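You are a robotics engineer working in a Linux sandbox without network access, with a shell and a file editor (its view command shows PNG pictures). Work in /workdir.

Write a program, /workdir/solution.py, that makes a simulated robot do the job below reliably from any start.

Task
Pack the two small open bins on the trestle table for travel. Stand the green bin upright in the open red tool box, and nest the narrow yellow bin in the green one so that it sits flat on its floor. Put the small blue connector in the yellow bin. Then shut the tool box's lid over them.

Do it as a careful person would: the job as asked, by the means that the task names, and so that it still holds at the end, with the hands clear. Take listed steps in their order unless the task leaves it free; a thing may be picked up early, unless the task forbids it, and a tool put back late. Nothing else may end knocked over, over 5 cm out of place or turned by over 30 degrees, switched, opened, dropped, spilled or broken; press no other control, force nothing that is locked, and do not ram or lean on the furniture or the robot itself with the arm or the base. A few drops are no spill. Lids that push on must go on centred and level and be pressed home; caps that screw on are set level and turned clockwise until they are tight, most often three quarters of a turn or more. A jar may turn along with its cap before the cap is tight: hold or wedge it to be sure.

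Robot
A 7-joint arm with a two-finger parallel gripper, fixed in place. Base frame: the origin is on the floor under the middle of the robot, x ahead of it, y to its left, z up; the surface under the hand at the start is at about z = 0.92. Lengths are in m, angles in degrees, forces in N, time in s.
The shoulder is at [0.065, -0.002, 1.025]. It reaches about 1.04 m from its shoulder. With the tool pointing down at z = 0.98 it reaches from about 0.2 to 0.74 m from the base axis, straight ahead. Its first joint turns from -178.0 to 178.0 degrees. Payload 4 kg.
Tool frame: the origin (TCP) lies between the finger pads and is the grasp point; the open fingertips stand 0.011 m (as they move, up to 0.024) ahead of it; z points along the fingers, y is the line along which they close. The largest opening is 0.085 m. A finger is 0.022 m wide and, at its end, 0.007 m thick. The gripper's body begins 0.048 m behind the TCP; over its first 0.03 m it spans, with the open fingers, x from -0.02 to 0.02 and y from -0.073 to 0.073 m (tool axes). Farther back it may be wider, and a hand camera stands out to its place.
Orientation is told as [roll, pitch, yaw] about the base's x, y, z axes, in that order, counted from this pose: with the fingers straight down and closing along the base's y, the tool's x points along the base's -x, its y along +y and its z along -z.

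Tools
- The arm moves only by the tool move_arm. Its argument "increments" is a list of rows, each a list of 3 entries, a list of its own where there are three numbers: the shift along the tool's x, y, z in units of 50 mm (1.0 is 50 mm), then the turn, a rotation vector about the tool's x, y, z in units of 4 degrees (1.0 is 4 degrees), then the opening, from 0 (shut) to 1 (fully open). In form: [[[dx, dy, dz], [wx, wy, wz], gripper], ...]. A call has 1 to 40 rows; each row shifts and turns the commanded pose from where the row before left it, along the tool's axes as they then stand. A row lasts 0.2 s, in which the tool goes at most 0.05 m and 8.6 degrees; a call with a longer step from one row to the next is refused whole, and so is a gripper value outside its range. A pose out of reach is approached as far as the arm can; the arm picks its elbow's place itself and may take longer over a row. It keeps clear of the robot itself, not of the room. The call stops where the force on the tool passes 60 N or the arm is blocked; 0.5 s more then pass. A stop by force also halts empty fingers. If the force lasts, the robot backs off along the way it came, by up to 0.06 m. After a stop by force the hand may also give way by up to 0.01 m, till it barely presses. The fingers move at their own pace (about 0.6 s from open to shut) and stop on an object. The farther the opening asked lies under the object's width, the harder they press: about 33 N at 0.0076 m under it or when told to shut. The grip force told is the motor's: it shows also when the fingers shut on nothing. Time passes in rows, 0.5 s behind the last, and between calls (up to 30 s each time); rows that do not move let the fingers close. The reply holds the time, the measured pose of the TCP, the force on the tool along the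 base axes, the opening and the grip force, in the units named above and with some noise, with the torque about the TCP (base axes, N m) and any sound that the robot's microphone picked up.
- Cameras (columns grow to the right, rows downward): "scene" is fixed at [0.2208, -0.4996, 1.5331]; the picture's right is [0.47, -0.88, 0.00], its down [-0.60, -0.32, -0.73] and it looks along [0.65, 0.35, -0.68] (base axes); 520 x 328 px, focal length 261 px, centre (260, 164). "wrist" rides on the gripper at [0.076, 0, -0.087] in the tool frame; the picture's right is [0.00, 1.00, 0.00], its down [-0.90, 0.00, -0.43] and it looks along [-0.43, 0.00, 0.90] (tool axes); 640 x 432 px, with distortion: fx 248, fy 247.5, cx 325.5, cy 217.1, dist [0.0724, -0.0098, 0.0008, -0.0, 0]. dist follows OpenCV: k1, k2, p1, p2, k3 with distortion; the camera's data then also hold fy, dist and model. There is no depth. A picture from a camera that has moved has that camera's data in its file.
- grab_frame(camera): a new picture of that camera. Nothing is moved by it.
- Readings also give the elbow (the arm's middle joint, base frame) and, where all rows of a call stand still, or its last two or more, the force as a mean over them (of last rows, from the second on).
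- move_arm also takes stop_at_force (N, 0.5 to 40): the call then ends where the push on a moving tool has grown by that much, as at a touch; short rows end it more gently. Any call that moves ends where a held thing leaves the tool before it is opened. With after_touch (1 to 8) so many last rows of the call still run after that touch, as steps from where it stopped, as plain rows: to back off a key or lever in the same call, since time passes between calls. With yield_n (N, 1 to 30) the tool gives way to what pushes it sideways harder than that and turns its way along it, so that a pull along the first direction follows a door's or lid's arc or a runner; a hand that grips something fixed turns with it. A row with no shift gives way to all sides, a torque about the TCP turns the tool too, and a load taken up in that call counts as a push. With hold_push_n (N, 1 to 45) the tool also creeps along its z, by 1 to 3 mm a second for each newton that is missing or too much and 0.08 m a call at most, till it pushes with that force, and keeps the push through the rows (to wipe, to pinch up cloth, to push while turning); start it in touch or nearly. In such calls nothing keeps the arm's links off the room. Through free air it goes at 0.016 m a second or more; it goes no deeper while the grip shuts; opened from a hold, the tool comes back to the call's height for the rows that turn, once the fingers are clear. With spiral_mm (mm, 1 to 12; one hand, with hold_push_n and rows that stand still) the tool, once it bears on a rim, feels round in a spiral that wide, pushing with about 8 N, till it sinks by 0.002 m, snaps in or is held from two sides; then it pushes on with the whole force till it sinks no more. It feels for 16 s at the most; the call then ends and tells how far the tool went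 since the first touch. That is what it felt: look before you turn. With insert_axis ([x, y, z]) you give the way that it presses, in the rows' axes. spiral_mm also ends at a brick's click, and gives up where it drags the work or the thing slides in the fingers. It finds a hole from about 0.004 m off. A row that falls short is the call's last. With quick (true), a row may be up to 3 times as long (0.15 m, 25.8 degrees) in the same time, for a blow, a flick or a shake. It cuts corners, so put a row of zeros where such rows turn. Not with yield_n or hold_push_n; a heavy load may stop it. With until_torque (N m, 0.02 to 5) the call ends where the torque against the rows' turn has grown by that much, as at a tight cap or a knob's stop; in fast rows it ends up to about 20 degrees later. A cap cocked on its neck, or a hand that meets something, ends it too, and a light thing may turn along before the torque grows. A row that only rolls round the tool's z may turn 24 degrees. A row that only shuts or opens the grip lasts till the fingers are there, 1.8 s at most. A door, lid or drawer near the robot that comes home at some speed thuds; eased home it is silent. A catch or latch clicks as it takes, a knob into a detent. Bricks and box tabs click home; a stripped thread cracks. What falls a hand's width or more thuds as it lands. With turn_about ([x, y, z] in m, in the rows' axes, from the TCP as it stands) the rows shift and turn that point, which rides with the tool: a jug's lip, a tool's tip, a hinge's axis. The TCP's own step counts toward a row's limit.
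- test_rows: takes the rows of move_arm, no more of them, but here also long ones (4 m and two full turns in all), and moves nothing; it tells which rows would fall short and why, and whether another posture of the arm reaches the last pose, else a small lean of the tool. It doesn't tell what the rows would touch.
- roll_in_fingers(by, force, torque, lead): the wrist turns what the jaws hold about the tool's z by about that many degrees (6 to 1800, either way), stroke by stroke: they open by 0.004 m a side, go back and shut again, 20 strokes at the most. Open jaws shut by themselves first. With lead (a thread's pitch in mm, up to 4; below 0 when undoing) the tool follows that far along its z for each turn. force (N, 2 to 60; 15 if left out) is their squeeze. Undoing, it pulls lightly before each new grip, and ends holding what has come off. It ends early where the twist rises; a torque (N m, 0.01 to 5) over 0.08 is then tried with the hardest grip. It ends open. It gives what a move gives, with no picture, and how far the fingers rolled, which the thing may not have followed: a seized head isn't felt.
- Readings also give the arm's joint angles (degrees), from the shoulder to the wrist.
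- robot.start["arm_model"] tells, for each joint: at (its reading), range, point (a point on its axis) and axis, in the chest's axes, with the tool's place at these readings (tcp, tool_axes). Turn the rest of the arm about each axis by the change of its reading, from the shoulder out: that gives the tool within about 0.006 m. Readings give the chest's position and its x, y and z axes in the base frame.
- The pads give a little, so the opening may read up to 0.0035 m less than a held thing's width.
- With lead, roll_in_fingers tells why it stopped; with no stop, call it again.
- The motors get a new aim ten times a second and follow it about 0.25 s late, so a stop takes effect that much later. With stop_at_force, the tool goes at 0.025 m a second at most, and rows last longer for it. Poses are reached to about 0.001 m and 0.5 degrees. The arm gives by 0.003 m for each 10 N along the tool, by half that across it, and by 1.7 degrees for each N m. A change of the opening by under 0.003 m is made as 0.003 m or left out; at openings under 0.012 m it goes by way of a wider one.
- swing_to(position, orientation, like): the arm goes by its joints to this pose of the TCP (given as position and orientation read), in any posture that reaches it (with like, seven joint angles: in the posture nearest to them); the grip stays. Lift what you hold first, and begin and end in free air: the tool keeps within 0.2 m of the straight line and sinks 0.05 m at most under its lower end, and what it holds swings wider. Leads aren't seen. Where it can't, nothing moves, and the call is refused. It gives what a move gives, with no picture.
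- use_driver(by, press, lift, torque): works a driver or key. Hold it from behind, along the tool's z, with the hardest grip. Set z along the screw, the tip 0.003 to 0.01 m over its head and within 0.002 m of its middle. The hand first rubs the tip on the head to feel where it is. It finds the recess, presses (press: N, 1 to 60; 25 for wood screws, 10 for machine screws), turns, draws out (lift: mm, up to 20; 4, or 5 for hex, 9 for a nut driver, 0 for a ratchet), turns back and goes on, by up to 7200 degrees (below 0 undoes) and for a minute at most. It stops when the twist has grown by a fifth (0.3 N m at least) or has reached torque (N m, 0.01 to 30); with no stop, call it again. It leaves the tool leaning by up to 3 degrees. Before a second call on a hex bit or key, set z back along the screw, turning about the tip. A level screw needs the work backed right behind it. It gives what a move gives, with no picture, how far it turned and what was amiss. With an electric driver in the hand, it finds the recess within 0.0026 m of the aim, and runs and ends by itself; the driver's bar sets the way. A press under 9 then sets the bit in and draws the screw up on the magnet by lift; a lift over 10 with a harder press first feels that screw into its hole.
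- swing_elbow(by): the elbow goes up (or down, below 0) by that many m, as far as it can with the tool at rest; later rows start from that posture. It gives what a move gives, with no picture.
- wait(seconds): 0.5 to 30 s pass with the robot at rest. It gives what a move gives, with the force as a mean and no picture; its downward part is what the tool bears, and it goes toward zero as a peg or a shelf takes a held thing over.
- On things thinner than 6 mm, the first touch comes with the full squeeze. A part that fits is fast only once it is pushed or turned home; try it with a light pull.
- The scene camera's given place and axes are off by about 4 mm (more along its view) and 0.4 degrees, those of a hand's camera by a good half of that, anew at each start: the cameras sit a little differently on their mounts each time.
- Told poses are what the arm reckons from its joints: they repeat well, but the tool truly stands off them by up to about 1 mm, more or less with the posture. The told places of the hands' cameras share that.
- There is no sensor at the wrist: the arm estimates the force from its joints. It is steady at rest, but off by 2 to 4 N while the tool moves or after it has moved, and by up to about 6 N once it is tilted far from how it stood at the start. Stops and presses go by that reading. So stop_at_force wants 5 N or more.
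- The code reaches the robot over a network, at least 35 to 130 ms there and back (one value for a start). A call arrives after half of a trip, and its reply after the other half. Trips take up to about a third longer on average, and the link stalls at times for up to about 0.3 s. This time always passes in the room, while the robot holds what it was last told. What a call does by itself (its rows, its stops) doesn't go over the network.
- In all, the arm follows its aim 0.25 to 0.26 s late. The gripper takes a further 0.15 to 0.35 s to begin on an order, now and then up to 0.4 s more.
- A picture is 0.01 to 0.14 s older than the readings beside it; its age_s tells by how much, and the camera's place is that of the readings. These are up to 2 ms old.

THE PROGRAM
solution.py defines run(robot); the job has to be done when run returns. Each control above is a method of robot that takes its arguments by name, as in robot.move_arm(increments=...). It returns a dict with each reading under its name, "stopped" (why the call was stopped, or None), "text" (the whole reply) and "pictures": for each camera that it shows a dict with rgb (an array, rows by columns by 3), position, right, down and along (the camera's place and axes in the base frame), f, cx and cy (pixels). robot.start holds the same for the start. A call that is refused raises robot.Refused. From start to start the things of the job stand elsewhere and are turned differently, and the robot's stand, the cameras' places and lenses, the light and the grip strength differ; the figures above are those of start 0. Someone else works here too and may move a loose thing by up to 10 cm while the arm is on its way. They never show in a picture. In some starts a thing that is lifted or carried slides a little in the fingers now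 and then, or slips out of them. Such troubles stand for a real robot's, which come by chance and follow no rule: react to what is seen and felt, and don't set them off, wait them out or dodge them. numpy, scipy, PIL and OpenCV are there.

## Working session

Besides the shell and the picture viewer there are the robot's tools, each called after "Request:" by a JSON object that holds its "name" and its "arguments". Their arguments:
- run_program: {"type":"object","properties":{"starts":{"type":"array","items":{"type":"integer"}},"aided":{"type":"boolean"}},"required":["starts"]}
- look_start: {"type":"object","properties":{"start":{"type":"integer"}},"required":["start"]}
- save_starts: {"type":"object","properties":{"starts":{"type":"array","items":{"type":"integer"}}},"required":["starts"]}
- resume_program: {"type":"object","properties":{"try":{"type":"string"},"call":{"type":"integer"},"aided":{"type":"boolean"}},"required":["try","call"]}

Start 0 reads:
time: 0.0
position: [0.3728, -0.0249, 1.1297]
orientation: [0.0, 0.0, 0.0]
force: [0.0, 0.0, 0.0]
ft_torque: [0.0, 0.0, 0.0]
grip_width: 0.0853
grasp_force: 0.0
joint angles: [65.8, 32.8, 117.9, 92.8, -29.3, 102.2, -130.4]
elbow: [0.1689, 0.2061, 1.3749]
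chest position: [0.0, 0.0001, 1.025]
chest axes: [[1.0, 0.0, 0.0], [0.0, 1.0, 0.0], [0.0, 0.0, 1.0]]
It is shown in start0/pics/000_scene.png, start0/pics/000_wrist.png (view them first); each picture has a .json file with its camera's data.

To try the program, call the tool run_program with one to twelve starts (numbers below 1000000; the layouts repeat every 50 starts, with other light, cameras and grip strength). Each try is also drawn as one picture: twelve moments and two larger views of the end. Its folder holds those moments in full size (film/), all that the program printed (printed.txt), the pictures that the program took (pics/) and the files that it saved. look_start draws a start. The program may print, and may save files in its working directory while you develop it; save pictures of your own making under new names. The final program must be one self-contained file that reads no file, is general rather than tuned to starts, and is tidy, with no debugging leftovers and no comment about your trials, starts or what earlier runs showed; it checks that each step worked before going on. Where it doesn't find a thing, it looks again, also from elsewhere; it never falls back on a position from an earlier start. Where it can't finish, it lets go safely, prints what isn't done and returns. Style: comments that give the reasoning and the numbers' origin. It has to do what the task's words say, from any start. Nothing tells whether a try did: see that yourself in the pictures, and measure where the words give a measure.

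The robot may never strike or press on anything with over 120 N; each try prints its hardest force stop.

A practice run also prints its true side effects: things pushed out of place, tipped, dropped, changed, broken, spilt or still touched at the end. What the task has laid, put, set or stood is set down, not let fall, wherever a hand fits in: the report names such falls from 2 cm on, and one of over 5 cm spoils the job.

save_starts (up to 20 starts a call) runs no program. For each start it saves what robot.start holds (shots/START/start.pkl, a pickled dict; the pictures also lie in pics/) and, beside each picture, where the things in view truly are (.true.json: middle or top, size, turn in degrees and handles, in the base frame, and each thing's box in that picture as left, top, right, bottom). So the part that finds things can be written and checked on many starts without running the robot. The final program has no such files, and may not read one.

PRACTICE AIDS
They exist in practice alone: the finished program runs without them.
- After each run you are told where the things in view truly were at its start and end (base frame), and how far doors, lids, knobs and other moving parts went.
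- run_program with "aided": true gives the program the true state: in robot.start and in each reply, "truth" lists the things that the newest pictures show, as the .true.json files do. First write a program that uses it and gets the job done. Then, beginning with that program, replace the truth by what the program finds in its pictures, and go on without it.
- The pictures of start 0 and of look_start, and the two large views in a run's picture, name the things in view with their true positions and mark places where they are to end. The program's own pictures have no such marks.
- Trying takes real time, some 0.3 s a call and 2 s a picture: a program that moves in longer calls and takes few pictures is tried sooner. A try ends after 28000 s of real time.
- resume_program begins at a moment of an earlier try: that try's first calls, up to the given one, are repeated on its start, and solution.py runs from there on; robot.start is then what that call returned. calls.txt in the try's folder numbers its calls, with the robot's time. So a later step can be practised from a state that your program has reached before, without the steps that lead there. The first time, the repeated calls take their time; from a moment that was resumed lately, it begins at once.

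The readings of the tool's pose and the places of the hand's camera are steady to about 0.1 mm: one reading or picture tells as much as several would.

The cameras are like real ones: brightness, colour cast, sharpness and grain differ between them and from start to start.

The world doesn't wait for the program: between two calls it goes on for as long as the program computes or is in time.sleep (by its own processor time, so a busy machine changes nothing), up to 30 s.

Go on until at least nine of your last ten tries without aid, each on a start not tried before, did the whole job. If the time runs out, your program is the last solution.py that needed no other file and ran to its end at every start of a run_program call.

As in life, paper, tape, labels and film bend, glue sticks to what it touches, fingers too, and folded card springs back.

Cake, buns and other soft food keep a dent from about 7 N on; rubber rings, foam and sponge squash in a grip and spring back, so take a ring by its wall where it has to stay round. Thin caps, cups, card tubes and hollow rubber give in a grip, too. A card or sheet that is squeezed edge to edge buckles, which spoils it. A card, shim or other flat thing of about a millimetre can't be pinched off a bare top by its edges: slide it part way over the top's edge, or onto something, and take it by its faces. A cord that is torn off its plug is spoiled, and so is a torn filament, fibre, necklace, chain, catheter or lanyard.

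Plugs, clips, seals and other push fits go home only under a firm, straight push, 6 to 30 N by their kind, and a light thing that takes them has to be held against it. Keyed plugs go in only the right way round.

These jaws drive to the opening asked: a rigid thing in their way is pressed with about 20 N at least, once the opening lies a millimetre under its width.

```bash
cd /workdir; ls -laR . | head -50; cat start0/pics/*.json; nproc; free -g; python3 -V
```

```text
.:
total 16
drwxr-xr-x  4 agent agent 4096 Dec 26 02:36 .
drwxr-xr-x 22 root  root  4096 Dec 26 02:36 ..
drwxr-xr-x  2 agent agent 4096 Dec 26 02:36 pics
drwxr-xr-x  3 agent agent 4096 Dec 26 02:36 start0

./pics:
total 8
drwxr-xr-x 2 agent agent 4096 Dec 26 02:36 .
drwxr-xr-x 4 agent agent 4096 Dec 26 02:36 ..

./start0:
total 12
drwxr-xr-x 3 agent agent 4096 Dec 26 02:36 .
drwxr-xr-x 4 agent agent 4096 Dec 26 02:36 ..
drwxr-xr-x 2 agent agent 4096 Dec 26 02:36 pics

./start0/pics:
total 724
drwxr-xr-x 2 agent agent   4096 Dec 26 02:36 .
drwxr-xr-x 3 agent agent   4096 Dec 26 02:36 ..
-rw-r--r-- 1 agent agent    198 Jan  1  1970 000_scene.json
-rw-r--r-- 1 agent agent 293412 Jan  1  1970 000_scene.png
-rw-r--r-- 1 agent agent    272 Jan  1  1970 000_wrist.json
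-rw-r--r-- 1 agent agent 429123 Jan  1  1970 000_wrist.png
{"position": [0.2208, -0.4996, 1.5331], "right": [0.4736, -0.8807, 0.0], "down": [-0.5976, -0.3213, -0.7346], "along": [0.647, 0.3479, -0.6785], "f": 261.2, "cx": 260.0, "cy": 164.0, "age_s": 0.121}{"position": [0.2974, -0.0239, 1.2162], "right": [-0.0007, 1.0, 0.0001], "down": [0.9025, 0.0006, 0.4308], "along": [0.4308, 0.0004, -0.9025], "f": 248.0, "cx": 325.5, "cy": 217.1, "fy": 247.5, "dist": [0.0724, -0.0098, 0.0008, -0.0, 0], "model": "radial", "age_s": 0.121}2
               total        used        free      shared  buff/cache   available
Mem:               3           0           3           0           0           3
Swap:              0           0           0
Python 3.13.15
```

View /workdir/start0/pics/000_scene.png

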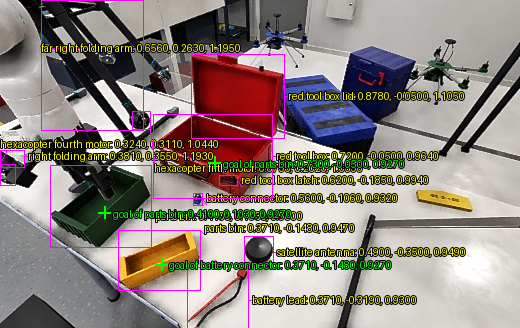

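View /workdir/start0/pics/000_wrist.png

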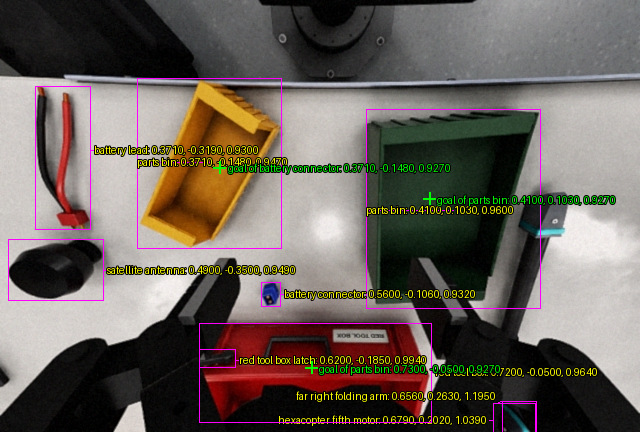

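Request:
{"name": "save_starts", "arguments": {"starts": [0,1,2,3,4,5,6,7,8,9,10,11,12,13,14,15,16,17,18,19]}}

```text
shots/0: start.pkl, pics/000_scene.true.json, pics/000_wrist.true.json
shots/1: start.pkl, pics/000_scene.true.json, pics/000_wrist.true.json
shots/2: start.pkl, pics/000_scene.true.json, pics/000_wrist.true.json
shots/3: start.pkl, pics/000_scene.true.json, pics/000_wrist.true.json
shots/4: start.pkl, pics/000_scene.true.json, pics/000_wrist.true.json
shots/5: start.pkl, pics/000_scene.true.json, pics/000_wrist.true.json
shots/6: start.pkl, pics/000_scene.true.json, pics/000_wrist.true.json
shots/7: start.pkl, pics/000_scene.true.json, pics/000_wrist.true.json
shots/8: start.pkl, pics/000_scene.true.json, pics/000_wrist.true.json
shots/9: start.pkl, pics/000_scene.true.json, pics/000_wrist.true.json
shots/10: start.pkl, pics/000_scene.true.json, pics/000_wrist.true.json
shots/11: start.pkl, pics/000_scene.true.json, pics/000_wrist.true.json
shots/12: start.pkl, pics/000_scene.true.json, pics/000_wrist.true.json
shots/13: start.pkl, pics/000_scene.true.json, pics/000_wrist.true.json
shots/14: start.pkl, pics/000_scene.true.json, pics/000_wrist.true.json
shots/15: start.pkl, pics/000_scene.true.json, pics/000_wrist.true.json
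shots/16: start.pkl, pics/000_scene.true.json, pics/000_wrist.true.json
shots/17: start.pkl, pics/000_scene.true.json, pics/000_wrist.true.json
shots/18: start.pkl, pics/000_scene.true.json, pics/000_wrist.true.json
shots/19: start.pkl, pics/000_scene.true.json, pics/000_wrist.true.json
```

```bash
cd /workdir; ls -R shots/0; cat shots/0/pics/000_scene.true.json; echo; cat shots/0/pics/000_wrist.true.json; python3 -c "
import pickle
s=pickle.load(open('shots/0/start.pkl','rb'))
for k,v in s.items():
    if k=='pictures':
        for c,p in v.items(): print(c,{a:(b if a!='rgb' else b.shape) for a,b in p.items()})
    else: print(k,repr(v))
"; pip list 2>/dev/null
```

```text
shots/0:
pics
start.pkl

shots/0/pics:
000_scene.json
000_scene.png
000_scene.true.json
000_wrist.json
000_wrist.png
000_wrist.true.json
{"time_s": 0.0, "things": [{"name": "parts bin", "centre": [0.41, 0.103, 0.96], "size": [0.196, 0.15, 0.08], "yaw": -176.0, "tilt": 0, "foot_top_z": [0.92, 1.0], "box": [50, 165, 151, 247]}, {"name": "red tool box inside", "top": [0.73, -0.05, 0.927], "size": [0.296, 0.176], "yaw": -90.0}, {"name": "parts bin", "centre": [0.371, -0.148, 0.947], "size": [0.166, 0.07, 0.055], "yaw": 146.0, "tilt": 0, "foot_top_z": [0.92, 0.975], "box": [118, 230, 200, 290]}, {"name": "battery connector", "centre": [0.56, -0.106, 0.932], "size": [0.024, 0.018, 0.024], "yaw": -165.0, "tilt": 0, "foot_top_z": [0.92, 0.944], "box": [193, 193, 202, 205]}, {"name": "red tool box lid", "centre": [0.878, -0.05, 1.105], "handles": [[0.894, -0.018, 1.214]], "moves": "turns", "axis": [0.0, 1.0, 0.0], "pivot": [0.832, -0.05, 1.007], "now": 100.0, "shut_open": [0.0, 100.0], "box": [191, 54, 284, 138]}, {"name": "red tool box latch", "centre": [0.62, -0.185, 0.994], "handles": [[0.618, -0.191, 0.991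]], "moves": "turns", "axis": [1.0, 0.0, 0.0], "pivot": [0.62, -0.158, 0.985], "now": 80.0, "shut_open": [0.0, 80.0], "box": [219, 175, 237, 185]}, {"name": "hexacopter fourth motor", "centre": [0.324, 0.311, 1.044], "moves": "turns", "axis": [-0.81, -0.47, 0.34], "pivot": [0.331, 0.315, 1.041], "now": 0.0, "shut_open": [0.0, 360.0], "box": [0, 164, 15, 185]}, {"name": "battery lead", "centre": [0.371, -0.319, 0.93], "size": [0.067, 0.158, 0.022], "yaw": -90.0, "tilt": 0, "foot_top_z": [0.919, 0.94], "box": [187, 267, 248, 328]}, {"name": "right folding arm", "centre": [0.381, 0.355, 1.193], "handles": [[0.367, 0.343, 1.146]], "moves": "turns", "axis": [-0.52, 0.85, -0.05], "pivot": [0.435, 0.4, 1.385], "now": -0.0, "shut_open": [0.0, 70.0], "box": [0, 150, 24, 167]}, {"name": "satellite antenna", "centre": [0.49, -0.35, 0.949], "size": [0.068, 0.068, 0.059], "yaw": -90.0, "tilt": 0, "foot_top_z": [0.92, 0.979], "box": [244, 236, 273, 266]}, {"name": "hexacopter fifth motor", "centre": [0.679, 0.202, 1.039], "moves": "turns", "axis": [-0.01, -0.96, 0.27], "pivot": [0.68, 0.21, 1.037], "now": 0.0, "shut_open": [0.0, 360.0], "box": [132, 111, 150, 129]}, {"name": "red tool box", "centre": [0.72, -0.05, 0.964], "size": [0.32, 0.22, 0.088], "yaw": -90.0, "tilt": 0, "foot_top_z": [0.92, 1.007], "box": [153, 114, 272, 198]}, {"name": "far right folding arm", "centre": [0.656, 0.263, 1.195], "handles": [[0.663, 0.248, 1.147]], "moves": "turns", "axis": [-0.99, -0.03, -0.14], "pivot": [0.626, 0.319, 1.394], "now": -0.0, "shut_open": [0.0, 72.0], "box": [41, 0, 143, 130]}]}
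{"time_s": 0.0, "things": [{"name": "parts bin", "centre": [0.41, 0.103, 0.96], "size": [0.196, 0.15, 0.08], "yaw": -176.0, "tilt": 0, "foot_top_z": [0.92, 1.0], "box": [366, 109, 540, 308]}, {"name": "red tool box inside", "top": [0.73, -0.05, 0.927], "size": [0.296, 0.176], "yaw": -90.0}, {"name": "parts bin", "centre": [0.371, -0.148, 0.947], "size": [0.166, 0.07, 0.055], "yaw": 146.0, "tilt": 0, "foot_top_z": [0.92, 0.975], "box": [137, 78, 281, 248]}, {"name": "battery connector", "centre": [0.56, -0.106, 0.932], "size": [0.024, 0.018, 0.024], "yaw": -165.0, "tilt": 0, "foot_top_z": [0.92, 0.944], "box": [261, 282, 280, 306]}, {"name": "red tool box lid", "centre": [0.878, -0.05, 1.105], "handles": [[0.894, -0.018, 1.214]], "moves": "turns", "axis": [0.0, 1.0, 0.0], "pivot": [0.832, -0.05, 1.007], "now": 100.0, "shut_open": [0.0, 100.0]}, {"name": "red tool box latch", "centre": [0.62, -0.185, 0.994], "handles": [[0.618, -0.191, 0.991]], "moves": "turns", "axis": [1.0, 0.0, 0.0], "pivot": [0.62, -0.158, 0.985], "now": 80.0, "shut_open": [0.0, 80.0], "box": [199, 349, 235, 367]}, {"name": "hexacopter fourth motor", "centre": [0.324, 0.311, 1.044], "moves": "turns", "axis": [-0.81, -0.47, 0.34], "pivot": [0.331, 0.315, 1.041], "now": 0.0, "shut_open": [0.0, 360.0]}, {"name": "battery lead", "centre": [0.371, -0.319, 0.93], "size": [0.067, 0.158, 0.022], "yaw": -90.0, "tilt": 0, "foot_top_z": [0.919, 0.94], "box": [35, 86, 90, 229]}, {"name": "right folding arm", "centre": [0.381, 0.355, 1.193], "handles": [[0.367, 0.343, 1.146]], "moves": "turns", "axis": [-0.52, 0.85, -0.05], "pivot": [0.435, 0.4, 1.385], "now": -0.0, "shut_open": [0.0, 70.0]}, {"name": "satellite antenna", "centre": [0.49, -0.35, 0.949], "size": [0.068, 0.068, 0.059], "yaw": -90.0, "tilt": 0, "foot_top_z":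 [0.92, 0.979], "box": [8, 239, 103, 300]}, {"name": "hexacopter fifth motor", "centre": [0.679, 0.202, 1.039], "moves": "turns", "axis": [-0.01, -0.96, 0.27], "pivot": [0.68, 0.21, 1.037], "now": 0.0, "shut_open": [0.0, 360.0], "box": [493, 403, 535, 443]}, {"name": "red tool box", "centre": [0.72, -0.05, 0.964], "size": [0.32, 0.22, 0.088], "yaw": -90.0, "tilt": 0, "foot_top_z": [0.92, 1.007], "box": [199, 323, 431, 422]}, {"name": "far right folding arm", "centre": [0.656, 0.263, 1.195], "handles": [[0.663, 0.248, 1.147]], "moves": "turns", "axis": [-0.99, -0.03, -0.14], "pivot": [0.626, 0.319, 1.394], "now": -0.0, "shut_open": [0.0, 72.0], "box": [502, 401, 536, 443]}]}stopped None
text 'time: 0.0\nposition: [0.3728, -0.0249, 1.1297]\norientation: [0.0, 0.0, 0.0]\nforce: [0.0, 0.0, 0.0]\nft_torque: [0.0, 0.0, 0.0]\ngrip_width: 0.0853\ngrasp_force: 0.0\njoint angles: [65.8, 32.8, 117.9, 92.8, -29.3, 102.2, -130.4]\nelbow: [0.1689, 0.2061, 1.3749]\nchest position: [0.0, 0.0001, 1.025]\nchest axes: [[1.0, 0.0, 0.0], [0.0, 1.0, 0.0], [0.0, 0.0, 1.0]]'
time 0.0
position [0.3728, -0.0249, 1.1297]
orientation [0.0, 0.0, 0.0]
force [0.0, 0.0, 0.0]
ft_torque [0.0, 0.0, 0.0]
grip_width 0.0853
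grasp_force 0.0
joint angles [65.8, 32.8, 117.9, 92.8, -29.3, 102.2, -130.4]
elbow [0.1689, 0.2061, 1.3749]
chest position [0.0, 0.0001, 1.025]
chest axes [[1.0, 0.0, 0.0], [0.0, 1.0, 0.0], [0.0, 0.0, 1.0]]
scene {'position': array([ 0.2208, -0.4996,  1.5331]), 'right': array([ 0.4736, -0.8807,  0.    ]), 'down': array([-0.5976, -0.3213, -0.7346]), 'along': array([ 0.647 ,  0.3479, -0.6785]), 'f': 261.2, 'cx': 260.0, 'cy': 164.0, 'age_s': 0.121, 'rgb': (328, 520, 3)}
wrist {'position': array([ 0.2974, -0.0239,  1.2162]), 'right': array([-7.e-04,  1.e+00,  1.e-04]), 'down': array([9.025e-01, 6.000e-04, 4.308e-01]), 'along': array([ 4.308e-01,  4.000e-04, -9.025e-01]), 'f': 248.0, 'cx': 325.5, 'cy': 217.1, 'fy': 247.5, 'dist': array([ 0.0724, -0.0098,  0.0008, -0.    ,  0.    ]), 'model': 'radial', 'age_s': 0.121, 'rgb': (432, 640, 3)}
arm_model {'at': [65.8, 32.79, 117.91, 92.81, -29.33, 102.18, -130.38], 'range': [[-175.0, 175.0], [-126.0, 126.0], [-175.0, 175.0], [2.0, 145.0], [-175.0, 175.0], [-117.0, 117.0], [-175.0, 175.0]], 'point': [[0.06, 0.0, -0.1284], [0.0649, -0.0022, 0.0], [0.1174, 0.0991, 0.1769], [0.1688, 0.2061, 0.3507], [0.3054, 0.054, 0.3918], [0.3726, -0.0247, 0.4143], [0.3729, -0.0247, 0.2468]], 'axis': [[0.0, 0.0, 1.0], [-0.9121, 0.41, 0.0], [-0.222, -0.494, -0.8406], [0.7315, 0.4856, -0.4786], [-0.633, 0.7445, -0.212], [0.7618, 0.6478, 0.0001], [-0.0008, 0.0007, 1.0]], 'slides': [False, False, False, False, False, False, False], 'tcp': [0.373, -0.0248, 0.1048], 'tool_axes': [[-1.0, 0.0, -0.0008], [0.0, 1.0, -0.0007], [0.0008, -0.0007, -1.0]]}
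```

Request:
{"name": "save_starts", "arguments": {"starts": [20,21,22,23,24,25,26,27,28,29]}}

```text
shots/20: start.pkl, pics/000_scene.true.json, pics/000_wrist.true.json
shots/21: start.pkl, pics/000_scene.true.json, pics/000_wrist.true.json
shots/22: start.pkl, pics/000_scene.true.json, pics/000_wrist.true.json
shots/23: start.pkl, pics/000_scene.true.json, pics/000_wrist.true.json
shots/24: start.pkl, pics/000_scene.true.json, pics/000_wrist.true.json
shots/25: start.pkl, pics/000_scene.true.json, pics/000_wrist.true.json
shots/26: start.pkl, pics/000_scene.true.json, pics/000_wrist.true.json
shots/27: start.pkl, pics/000_scene.true.json, pics/000_wrist.true.json
shots/28: start.pkl, pics/000_scene.true.json, pics/000_wrist.true.json
shots/29: start.pkl, pics/000_scene.true.json, pics/000_wrist.true.json
```

```bash
cd /workdir; mkdir -p dev; cat > dev/tab.py <<'E'
import json,pickle,sys,glob,os
import numpy as np
for i in sorted(int(x) for x in os.listdir('shots')):
    s=pickle.load(open(f'shots/{i}/start.pkl','rb'))
    th={}
    for c in('scene','wrist'):
        for t in json.load(open(f'shots/{i}/pics/000_{c}.true.json'))['things']:
            n=t['name']
            if n=='parts bin': n='green' if t['size'][2]>0.07 else 'yellow'
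            th[n]=t
    o=f'{i:2d} tcp{s["position"]} {s["orientation"]}'
    for n in('green','yellow','battery connector','red tool box'):
        t=th.get(n)
        o+=f' |{n[:5]} {t["centre"]} {t["yaw"]:.0f}' if t else f' |{n} none'
    t=th['red tool box lid']; o+=f' lid {t["now"]} '
    print(o)
    print('      ',[ (n,th[n]['size']) for n in('green','yellow','battery connector','red tool box') if n in th], s['pictures']['scene']['position'])
E
python3 dev/tab.py
python3 - <<'E'
import pickle,cv2,numpy as np
for c in('scene','wrist'):
    s=pickle.load(open('/workdir/shots/0/start.pkl','rb'))
    im=s['pictures'][c]['rgb'][:,:,::-1]
    cv2.imwrite(f'/workdir/dev/s0_{c}.png',cv2.resize(im,None,fx=3 if c=='scene' else 2.4,fy=3 if c=='scene' else 2.4,interpolation=cv2.INTER_CUBIC))
E
```

```text
 0 tcp[0.3728, -0.0249, 1.1297] [0.0, 0.0, 0.0] |green [0.41, 0.103, 0.96] -176 |yello [0.371, -0.148, 0.947] 146 |batte [0.56, -0.106, 0.932] -165 |red t [0.72, -0.05, 0.964] -90 lid 100.0 
       [('green', [0.196, 0.15, 0.08]), ('yellow', [0.166, 0.07, 0.055]), ('battery connector', [0.024, 0.018, 0.024]), ('red tool box', [0.32, 0.22, 0.088])] [ 0.2208 -0.4996  1.5331]
 1 tcp[0.3717, -0.0334, 1.1285] [0.0, 0.1, 0.1] |green [0.39, 0.062, 0.96] 166 |yello [0.405, -0.174, 0.947] 170 |batte [0.421, -0.09, 0.932] -160 |red t [0.67, -0.05, 0.964] -90 lid 100.0 
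       [('green', [0.196, 0.15, 0.08]), ('yellow', [0.166, 0.07, 0.055]), ('battery connector', [0.024, 0.018, 0.024]), ('red tool box', [0.32, 0.22, 0.088])] [ 0.0504 -0.649   1.5333]
 2 tcp[0.3732, -0.0012, 1.1291] [0.0, 0.0, 0.0] |green [0.403, 0.154, 0.96] -83 |yello [0.392, -0.073, 0.947] 159 |batte [0.522, -0.183, 0.932] -160 |red t [0.67, 0.0, 0.964] -90 lid 100.0 
       [('green', [0.196, 0.15, 0.08]), ('yellow', [0.166, 0.07, 0.055]), ('battery connector', [0.024, 0.018, 0.024]), ('red tool box', [0.32, 0.22, 0.088])] [ 0.051  -0.4997  1.5335]
 3 tcp[0.3734, 0.0126, 1.1298] [0.1, 0.0, -0.1] |green [0.368, 0.149, 0.96] 87 |yello [0.308, -0.103, 0.947] -99 |batte [0.493, 0.063, 0.932] 3 |red t [0.67, 0.0, 0.964] -90 lid 100.0 
       [('green', [0.196, 0.15, 0.08]), ('yellow', [0.166, 0.07, 0.055]), ('battery connector', [0.024, 0.018, 0.024]), ('red tool box', [0.32, 0.22, 0.088])] [0.2204 0.4994 1.5331]
 4 tcp[0.4908, -0.0878, 1.129] [0.0, 0.1, 0.1] |green [0.36, 0.025, 0.96] -84 |yello [0.315, -0.228, 0.947] 57 |batte [0.427, -0.164, 0.932] 52 |red t [0.67, -0.1, 0.964] -90 lid 100.0 
       [('green', [0.196, 0.15, 0.08]), ('yellow', [0.166, 0.07, 0.055]), ('battery connector', [0.024, 0.018, 0.024]), ('red tool box', [0.32, 0.22, 0.088])] [ 0.0502 -0.649   1.5332]
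 5 tcp[0.4926, -0.0787, 1.1291] [0.0, 0.0, 0.0] |green [0.417, 0.002, 0.96] -9 |yello [0.394, -0.188, 0.947] -25 |batte [0.519, -0.17, 0.932] 164 |red t [0.67, -0.1, 0.964] -90 lid 100.0 
       [('green', [0.196, 0.15, 0.08]), ('yellow', [0.166, 0.07, 0.055]), ('battery connector', [0.024, 0.018, 0.024]), ('red tool box', [0.32, 0.22, 0.088])] [ 0.2201 -0.649   1.5332]
 6 tcp[0.373, -0.0243, 1.1293] [0.0, 0.0, 0.0] |green [0.423, 0.063, 0.96] -87 |yello [0.32, -0.119, 0.947] -10 |batte [0.469, -0.072, 0.932] -143 |red t [0.67, -0.05, 0.964] -90 lid 100.0 
       [('green', [0.196, 0.15, 0.08]), ('yellow', [0.166, 0.07, 0.055]), ('battery connector', [0.024, 0.018, 0.024]), ('red tool box', [0.32, 0.22, 0.088])] [ 0.0507 -0.4993  1.5333]
 7 tcp[0.4914, -0.0872, 1.1296] [0.0, -0.1, -0.1] |green [0.399, 0.045, 0.96] -94 |yello [0.331, -0.205, 0.947] 166 |batte [0.647, -0.293, 0.932] 117 |red t [0.67, -0.1, 0.964] -90 lid 100.0 
       [('green', [0.196, 0.15, 0.08]), ('yellow', [0.166, 0.07, 0.055]), ('battery connector', [0.024, 0.018, 0.024]), ('red tool box', [0.32, 0.22, 0.088])] [ 0.2203 -0.4994  1.6929]
 8 tcp[0.3719, 0.0195, 1.1288] [-0.1, 0.1, 0.0] |green [0.342, 0.338, 0.96] -32 |yello [0.535, 0.153, 0.947] -130 |battery connector none |red tool box none lid 100.0 
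       [('green', [0.196, 0.15, 0.08]), ('yellow', [0.166, 0.07, 0.055])] [ 0.3998 -0.6491  1.5331]
 9 tcp[0.4913, -0.0901, 1.1295] [-0.1, -0.1, 0.0] |green [0.428, -0.019, 0.96] 2 |yello [0.424, -0.148, 0.947] 179 |batte [0.565, -0.35, 0.932] 116 |red t [0.67, -0.1, 0.964] -90 lid 100.0 
       [('green', [0.196, 0.15, 0.08]), ('yellow', [0.166, 0.07, 0.055]), ('battery connector', [0.024, 0.018, 0.024]), ('red tool box', [0.32, 0.22, 0.088])] [ 0.0507 -0.4996  1.5331]
10 tcp[0.4922, -0.0801, 1.1292] [0.0, 0.1, 0.1] |green [0.409, 0.024, 0.96] -43 |yello [0.353, -0.217, 0.947] -13 |batte [0.316, -0.128, 0.932] 5 |red t [0.67, -0.1, 0.964] -90 lid 100.0 
       [('green', [0.196, 0.15, 0.08]), ('yellow', [0.166, 0.07, 0.055]), ('battery connector', [0.024, 0.018, 0.024]), ('red tool box', [0.32, 0.22, 0.088])] [0.0503 0.4992 1.6931]
11 tcp[0.3734, 0.0015, 1.1295] [0.0, 0.0, 0.0] |green [0.372, 0.134, 0.96] -58 |yello [0.468, -0.124, 0.947] -93 |batte [0.454, -0.013, 0.932] -174 |red t [0.67, 0.0, 0.964] -90 lid 100.0 
       [('green', [0.196, 0.15, 0.08]), ('yellow', [0.166, 0.07, 0.055]), ('battery connector', [0.024, 0.018, 0.024]), ('red tool box', [0.32, 0.22, 0.088])] [ 0.0505 -0.649   1.5335]
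12 tcp[0.373, -0.0103, 1.1289] [0.0, 0.1, 0.0] |green [0.396, 0.132, 0.96] -10 |yello [0.32, -0.112, 0.947] 111 |battery connector none |red t [0.67, 0.0, 0.964] -90 lid 100.0 
       [('green', [0.196, 0.15, 0.08]), ('yellow', [0.166, 0.07, 0.055]), ('red tool box', [0.32, 0.22, 0.088])] [ 0.2206 -0.6493  1.5332]
13 tcp[0.3732, 0.0054, 1.1294] [0.0, 0.0, 0.0] |green [0.403, 0.143, 0.96] -156 |yello [0.309, -0.07, 0.947] -123 |batte [0.455, -0.073, 0.932] 2 |red t [0.67, 0.0, 0.964] -90 lid 100.0 
       [('green', [0.196, 0.15, 0.08]), ('yellow', [0.166, 0.07, 0.055]), ('battery connector', [0.024, 0.018, 0.024]), ('red tool box', [0.32, 0.22, 0.088])] [0.0504 0.499  1.5333]
14 tcp[0.3697, -0.055, 1.1294] [0.0, 0.0, 0.0] |green [0.352, -0.021, 0.96] 2 |yello [0.381, -0.206, 0.947] 179 |batte [0.483, 0.002, 0.932] 57 |red t [0.67, -0.1, 0.964] -90 lid 100.0 
       [('green', [0.196, 0.15, 0.08]), ('yellow', [0.166, 0.07, 0.055]), ('battery connector', [0.024, 0.018, 0.024]), ('red tool box', [0.32, 0.22, 0.088])] [ 0.0503 -0.4991  1.5331]
15 tcp[0.4869, -0.1079, 1.1293] [0.0, 0.0, 0.0] |green [0.448, -0.024, 0.96] 1 |yello [0.369, -0.214, 0.947] -39 |batte [0.564, -0.426, 0.932] -152 |red t [0.67, -0.1, 0.964] -90 lid 100.0 
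       [('green', [0.196, 0.15, 0.08]), ('yellow', [0.166, 0.07, 0.055]), ('battery connector', [0.024, 0.018, 0.024]), ('red tool box', [0.32, 0.22, 0.088])] [ 0.0507 -0.4994  1.6932]
16 tcp[0.4886, -0.0997, 1.1291] [0.0, 0.0, 0.0] |green [0.379, 0.019, 0.96] -17 |yello [0.455, -0.216, 0.947] 133 |batte [0.633, -0.421, 0.932] 27 |red t [0.67, -0.1, 0.964] -90 lid 100.0 
       [('green', [0.196, 0.15, 0.08]), ('yellow', [0.166, 0.07, 0.055]), ('battery connector', [0.024, 0.018, 0.024]), ('red tool box', [0.32, 0.22, 0.088])] [ 0.0504 -0.6489  1.5334]
17 tcp[0.3719, -0.0406, 1.1294] [-0.1, 0.0, 0.0] |green [0.42, 0.046, 0.96] -24 |yello [0.351, -0.153, 0.947] -167 |batte [0.487, -0.228, 0.932] -179 |red t [0.67, -0.05, 0.964] -90 lid 100.0 
       [('green', [0.196, 0.15, 0.08]), ('yellow', [0.166, 0.07, 0.055]), ('battery connector', [0.024, 0.018, 0.024]), ('red tool box', [0.32, 0.22, 0.088])] [ 0.0509 -0.4997  1.5332]
18 tcp[0.3736, -0.0105, 1.1296] [0.0, -0.1, 0.0] |green [0.438, 0.099, 0.96] 88 |yello [0.414, -0.055, 0.947] -180 |batte [0.602, -0.261, 0.932] 62 |red t [0.67, 0.0, 0.964] -90 lid 100.0 
       [('green', [0.196, 0.15, 0.08]), ('yellow', [0.166, 0.07, 0.055]), ('battery connector', [0.024, 0.018, 0.024]), ('red tool box', [0.32, 0.22, 0.088])] [ 0.0501 -0.4991  1.5331]
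19 tcp[0.4925, -0.0815, 1.1289] [0.0, 0.0, 0.0] |green [0.388, 0.049, 0.96] -154 |yello [0.302, -0.227, 0.947] 108 |batte [0.483, -0.137, 0.932] 166 |red t [0.67, -0.1, 0.964] -90 lid 100.0 
       [('green', [0.196, 0.15, 0.08]), ('yellow', [0.166, 0.07, 0.055]), ('battery connector', [0.024, 0.018, 0.024]), ('red tool box', [0.32, 0.22, 0.088])] [ 0.2204 -0.4995  1.6929]
20 tcp[0.3702, -0.0488, 1.1293] [0.0, 0.0, 0.0] |green [0.39, 0.032, 0.96] 180 |yello [0.303, -0.151, 0.947] -106 |batte [0.649, -0.318, 0.932] 86 |red t [0.67, -0.05, 0.964] -90 lid 100.0 
       [('green', [0.196, 0.15, 0.08]), ('yellow', [0.166, 0.07, 0.055]), ('battery connector', [0.024, 0.018, 0.024]), ('red tool box', [0.32, 0.22, 0.088])] [ 0.2204 -0.4993  1.5331]
21 tcp[0.37, -0.0541, 1.1292] [-0.1, 0.0, 0.1] |green [0.38, -0.011, 0.96] 161 |yello [0.454, -0.186, 0.947] -1 |batte [0.473, -0.272, 0.932] 136 |red t [0.67, -0.05, 0.964] -90 lid 100.0 
       [('green', [0.196, 0.15, 0.08]), ('yellow', [0.166, 0.07, 0.055]), ('battery connector', [0.024, 0.018, 0.024]), ('red tool box', [0.32, 0.22, 0.088])] [ 0.2205 -0.6492  1.5331]
22 tcp[0.371, -0.0469, 1.1292] [0.0, 0.0, 0.0] |green [0.37, 0.072, 0.96] -178 |yello [0.39, -0.164, 0.947] 109 |batte [0.547, -0.345, 0.932] 13 |red t [0.67, -0.05, 0.964] -90 lid 100.0 
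       [('green', [0.196, 0.15, 0.08]), ('yellow', [0.166, 0.07, 0.055]), ('battery connector', [0.024, 0.018, 0.024]), ('red tool box', [0.32, 0.22, 0.088])] [ 0.0503 -0.499   1.5333]
23 tcp[0.4916, -0.0851, 1.1292] [0.0, 0.0, 0.1] |green [0.36, 0.0, 0.96] -90 |yello [0.404, -0.209, 0.947] -176 |batte [0.4, -0.145, 0.932] 174 |red t [0.67, -0.1, 0.964] -90 lid 100.0 
       [('green', [0.196, 0.15, 0.08]), ('yellow', [0.166, 0.07, 0.055]), ('battery connector', [0.024, 0.018, 0.024]), ('red tool box', [0.32, 0.22, 0.088])] [ 0.0506 -0.4993  1.5332]
24 tcp[0.3714, -0.0461, 1.1293] [-0.1, -0.1, 0.0] |green [0.439, 0.026, 0.96] 83 |yello [0.46, -0.227, 0.947] -179 |batte [0.53, -0.15, 0.932] -51 |red t [0.67, -0.05, 0.964] -90 lid 100.0 
       [('green', [0.196, 0.15, 0.08]), ('yellow', [0.166, 0.07, 0.055]), ('battery connector', [0.024, 0.018, 0.024]), ('red tool box', [0.32, 0.22, 0.088])] [ 0.2199 -0.649   1.6933]
25 tcp[0.491, -0.088, 1.1292] [0.0, 0.1, 0.0] |green [0.388, 0.002, 0.96] -82 |yello [0.38, -0.179, 0.947] 16 |batte [0.626, -0.333, 0.932] 141 |red t [0.72, -0.1, 0.964] -90 lid 100.0 
       [('green', [0.196, 0.15, 0.08]), ('yellow', [0.166, 0.07, 0.055]), ('battery connector', [0.024, 0.018, 0.024]), ('red tool box', [0.32, 0.22, 0.088])] [ 0.052  -0.649   1.5329]
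26 tcp[0.3722, -0.0346, 1.1294] [0.0, 0.0, 0.0] |green [0.395, 0.094, 0.96] -104 |yello [0.428, -0.164, 0.947] 77 |batte [0.71, -0.239, 0.932] 142 |red t [0.67, -0.05, 0.964] -90 lid 100.0 
       [('green', [0.196, 0.15, 0.08]), ('yellow', [0.166, 0.07, 0.055]), ('battery connector', [0.024, 0.018, 0.024]), ('red tool box', [0.32, 0.22, 0.088])] [ 0.0507 -0.6491  1.6934]
27 tcp[0.4917, -0.0834, 1.1295] [0.0, 0.0, 0.0] |green [0.346, 0.024, 0.96] 86 |yello [0.431, -0.17, 0.947] 20 |batte [0.47, -0.274, 0.932] 36 |red t [0.67, -0.1, 0.964] -90 lid 100.0 
       [('green', [0.196, 0.15, 0.08]), ('yellow', [0.166, 0.07, 0.055]), ('battery connector', [0.024, 0.018, 0.024]), ('red tool box', [0.32, 0.22, 0.088])] [ 0.0508 -0.4998  1.5331]
28 tcp[0.3715, -0.0448, 1.1293] [0.0, -0.1, 0.0] |green [0.425, 0.066, 0.96] 97 |yello [0.361, -0.158, 0.947] 55 |batte [0.535, -0.331, 0.932] -141 |red t [0.67, -0.05, 0.964] -90 lid 100.0 
       [('green', [0.196, 0.15, 0.08]), ('yellow', [0.166, 0.07, 0.055]), ('battery connector', [0.024, 0.018, 0.024]), ('red tool box', [0.32, 0.22, 0.088])] [ 0.0507 -0.4993  1.5334]
29 tcp[0.3712, -0.0464, 1.129] [0.0, 0.0, 0.1] |green [0.461, 0.042, 0.96] 66 |yello [0.425, -0.191, 0.947] -34 |batte [0.669, -0.319, 0.932] -23 |red t [0.72, -0.05, 0.964] -90 lid 100.0 
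       [('green', [0.196, 0.15, 0.08]), ('yellow', [0.166, 0.07, 0.055]), ('battery connector', [0.024, 0.018, 0.024]), ('red tool box', [0.32, 0.22, 0.088])] [ 0.2202 -0.6491  1.6931]
```

View /workdir/dev/s0_scene.png

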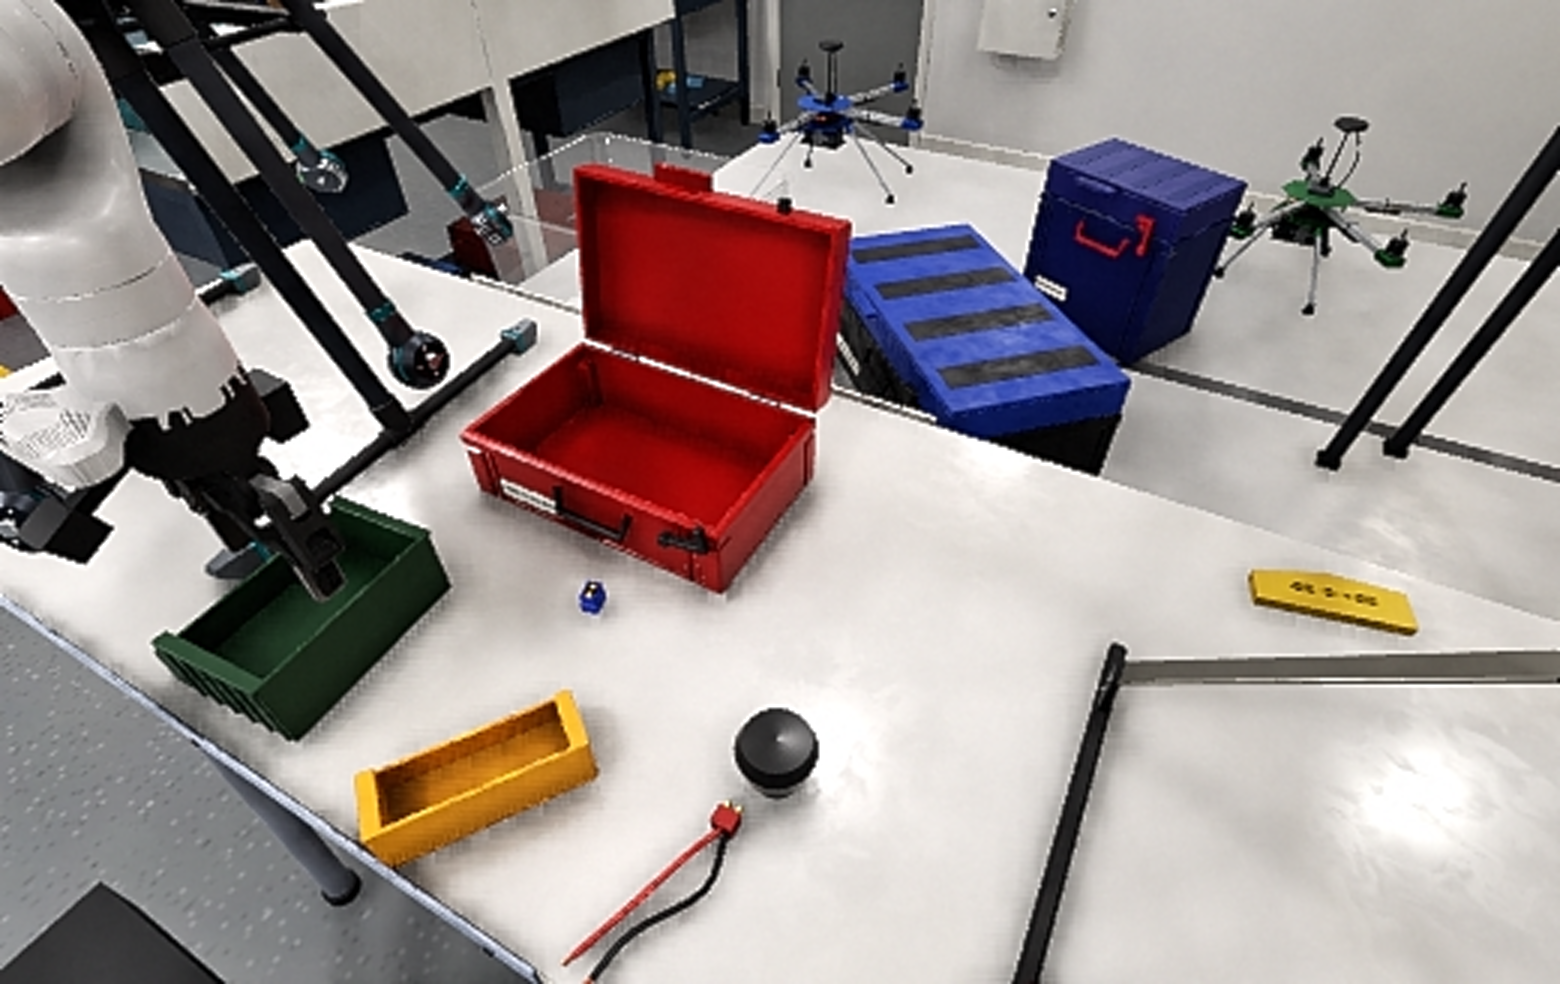

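View /workdir/dev/s0_wrist.png

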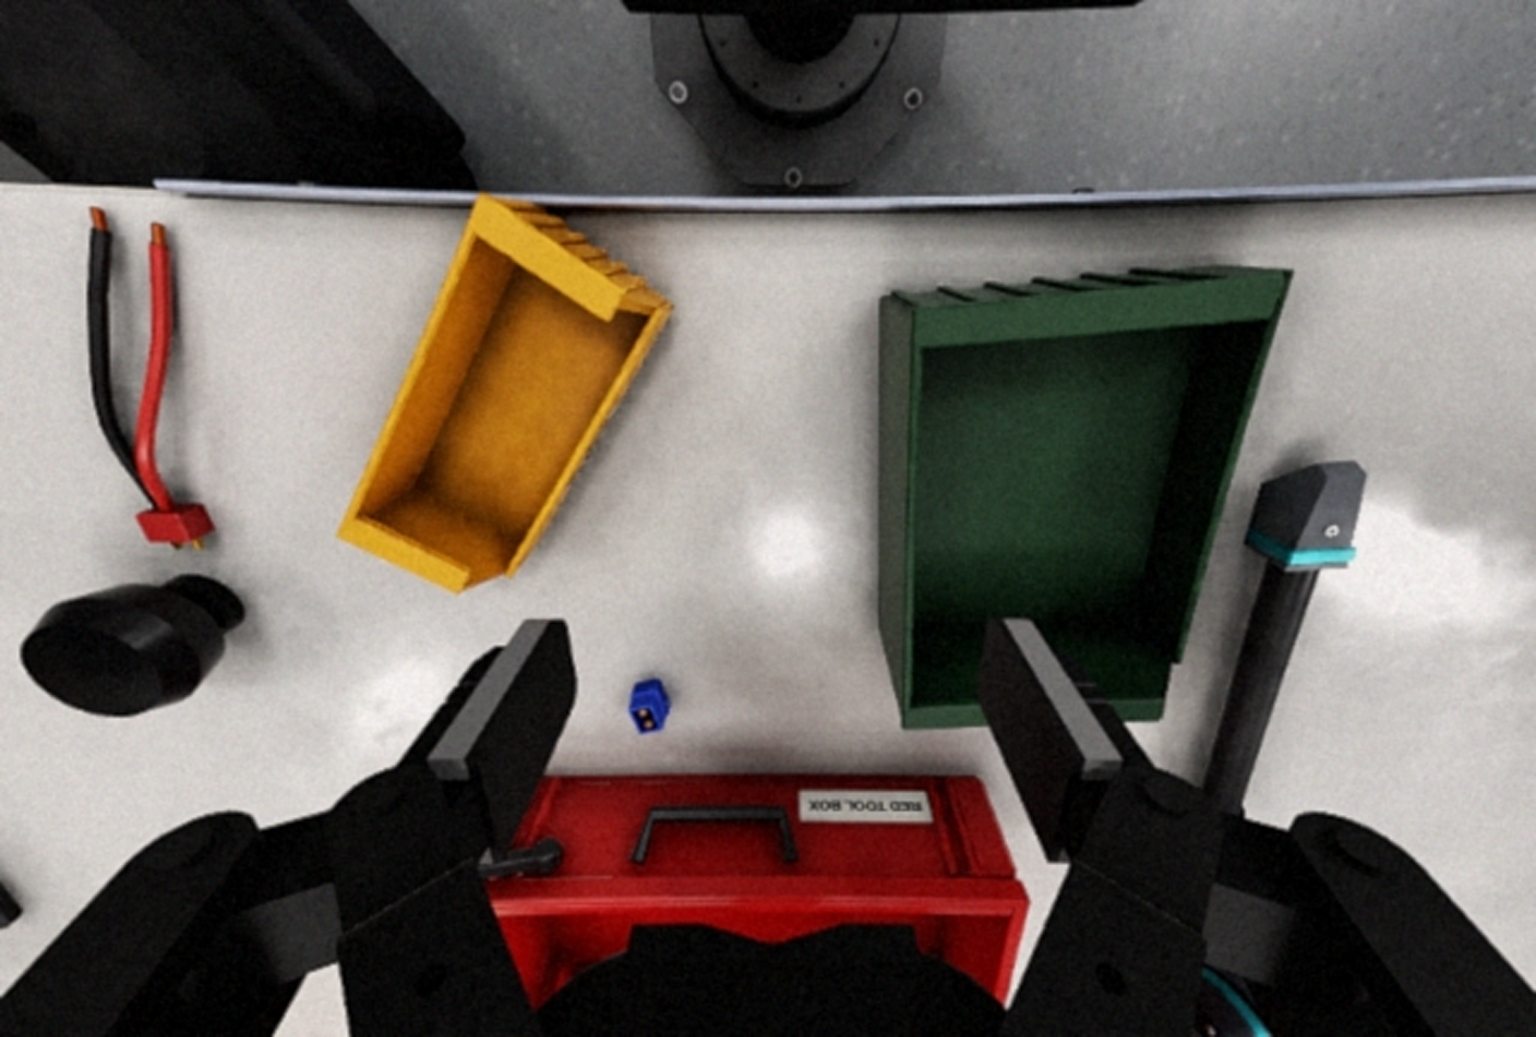

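```bash
cd /workdir; cat > dev/mont.py <<'E'
import pickle,cv2,numpy as np,sys
c=sys.argv[1]; ids=[int(x) for x in sys.argv[3:]]
ims=[]
for i in ids:
    s=pickle.load(open(f'/workdir/shots/{i}/start.pkl','rb'))
    im=s['pictures'][c]['rgb'][:,:,::-1].copy()
    cv2.putText(im,str(i),(5,25),0,0.9,(255,0,255),2)
    ims.append(im)
n=3
while len(ims)%n: ims.append(ims[0]*0)
cv2.imwrite(sys.argv[2],np.vstack([np.hstack(ims[k:k+n]) for k in range(0,len(ims),n)]))
E
python3 dev/mont.py scene dev/m1.png 1 2 3 4 7 8 10 12 13; python3 dev/mont.py wrist dev/m2.png 1 2 3 4 7 8 10 12 13; cat shots/8/pics/*.true.json
```

```text
{"time_s": 0.0, "things": [{"name": "parts bin", "centre": [0.342, 0.338, 0.96], "size": [0.196, 0.15, 0.08], "yaw": -32.0, "tilt": 0, "foot_top_z": [0.92, 1.0], "box": [272, 108, 319, 145]}, {"name": "parts bin", "centre": [0.535, 0.153, 0.947], "size": [0.166, 0.07, 0.055], "yaw": -130.0, "tilt": 0, "foot_top_z": [0.92, 0.975], "box": [313, 141, 351, 169]}, {"name": "red tool box lid", "centre": [0.691, 0.55, 1.105], "handles": [[0.68, 0.584, 1.214]], "moves": "turns", "axis": [-0.71, 0.71, 0.0], "pivot": [0.659, 0.518, 1.007], "now": 100.0, "shut_open": [0.0, 100.0], "box": [336, 63, 408, 122]}, {"name": "battery lead", "centre": [0.523, 0.002, 0.93], "size": [0.067, 0.158, 0.022], "yaw": -45.0, "tilt": 0, "foot_top_z": [0.919, 0.94], "box": [308, 173, 345, 186]}, {"name": "satellite antenna", "centre": [0.629, 0.064, 0.949], "size": [0.068, 0.068, 0.059], "yaw": -45.0, "tilt": 0, "foot_top_z": [0.92, 0.979], "box": [347, 160, 365, 178]}, {"name": "red tool box latch", "centre": [0.605, 0.272, 0.994], "handles": [[0.608, 0.266, 0.991]], "moves": "turns", "axis": [0.71, 0.71, 0.0], "pivot": [0.585, 0.291, 0.985], "now": 80.0, "shut_open": [0.0, 80.0], "box":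 [342, 130, 353, 136]}]}{"time_s": 0.0, "things": [{"name": "parts bin", "centre": [0.342, 0.338, 0.96], "size": [0.196, 0.15, 0.08], "yaw": -32.0, "tilt": 0, "foot_top_z": [0.92, 1.0], "box": [502, 13, 667, 276]}, {"name": "parts bin", "centre": [0.535, 0.153, 0.947], "size": [0.166, 0.07, 0.055], "yaw": -130.0, "tilt": 0, "foot_top_z": [0.92, 0.975], "box": [363, 231, 441, 340]}, {"name": "red tool box lid", "centre": [0.691, 0.55, 1.105], "handles": [[0.68, 0.584, 1.214]], "moves": "turns", "axis": [-0.71, 0.71, 0.0], "pivot": [0.659, 0.518, 1.007], "now": 100.0, "shut_open": [0.0, 100.0]}, {"name": "battery lead", "centre": [0.523, 0.002, 0.93], "size": [0.067, 0.158, 0.022], "yaw": -45.0, "tilt": 0, "foot_top_z": [0.919, 0.94], "box": [278, 225, 348, 313]}, {"name": "satellite antenna", "centre": [0.629, 0.064, 0.949], "size": [0.068, 0.068, 0.059], "yaw": -45.0, "tilt": 0, "foot_top_z": [0.92, 0.979], "box": [335, 313, 382, 371]}, {"name": "red tool box latch", "centre": [0.605, 0.272, 0.994], "handles": [[0.608, 0.266, 0.991]], "moves": "turns", "axis": [0.71, 0.71, 0.0], "pivot": [0.585, 0.291, 0.985], "now": 80.0, "shut_open": [0.0, 80.0], "box": [533, 337, 553, 346]}]}
```

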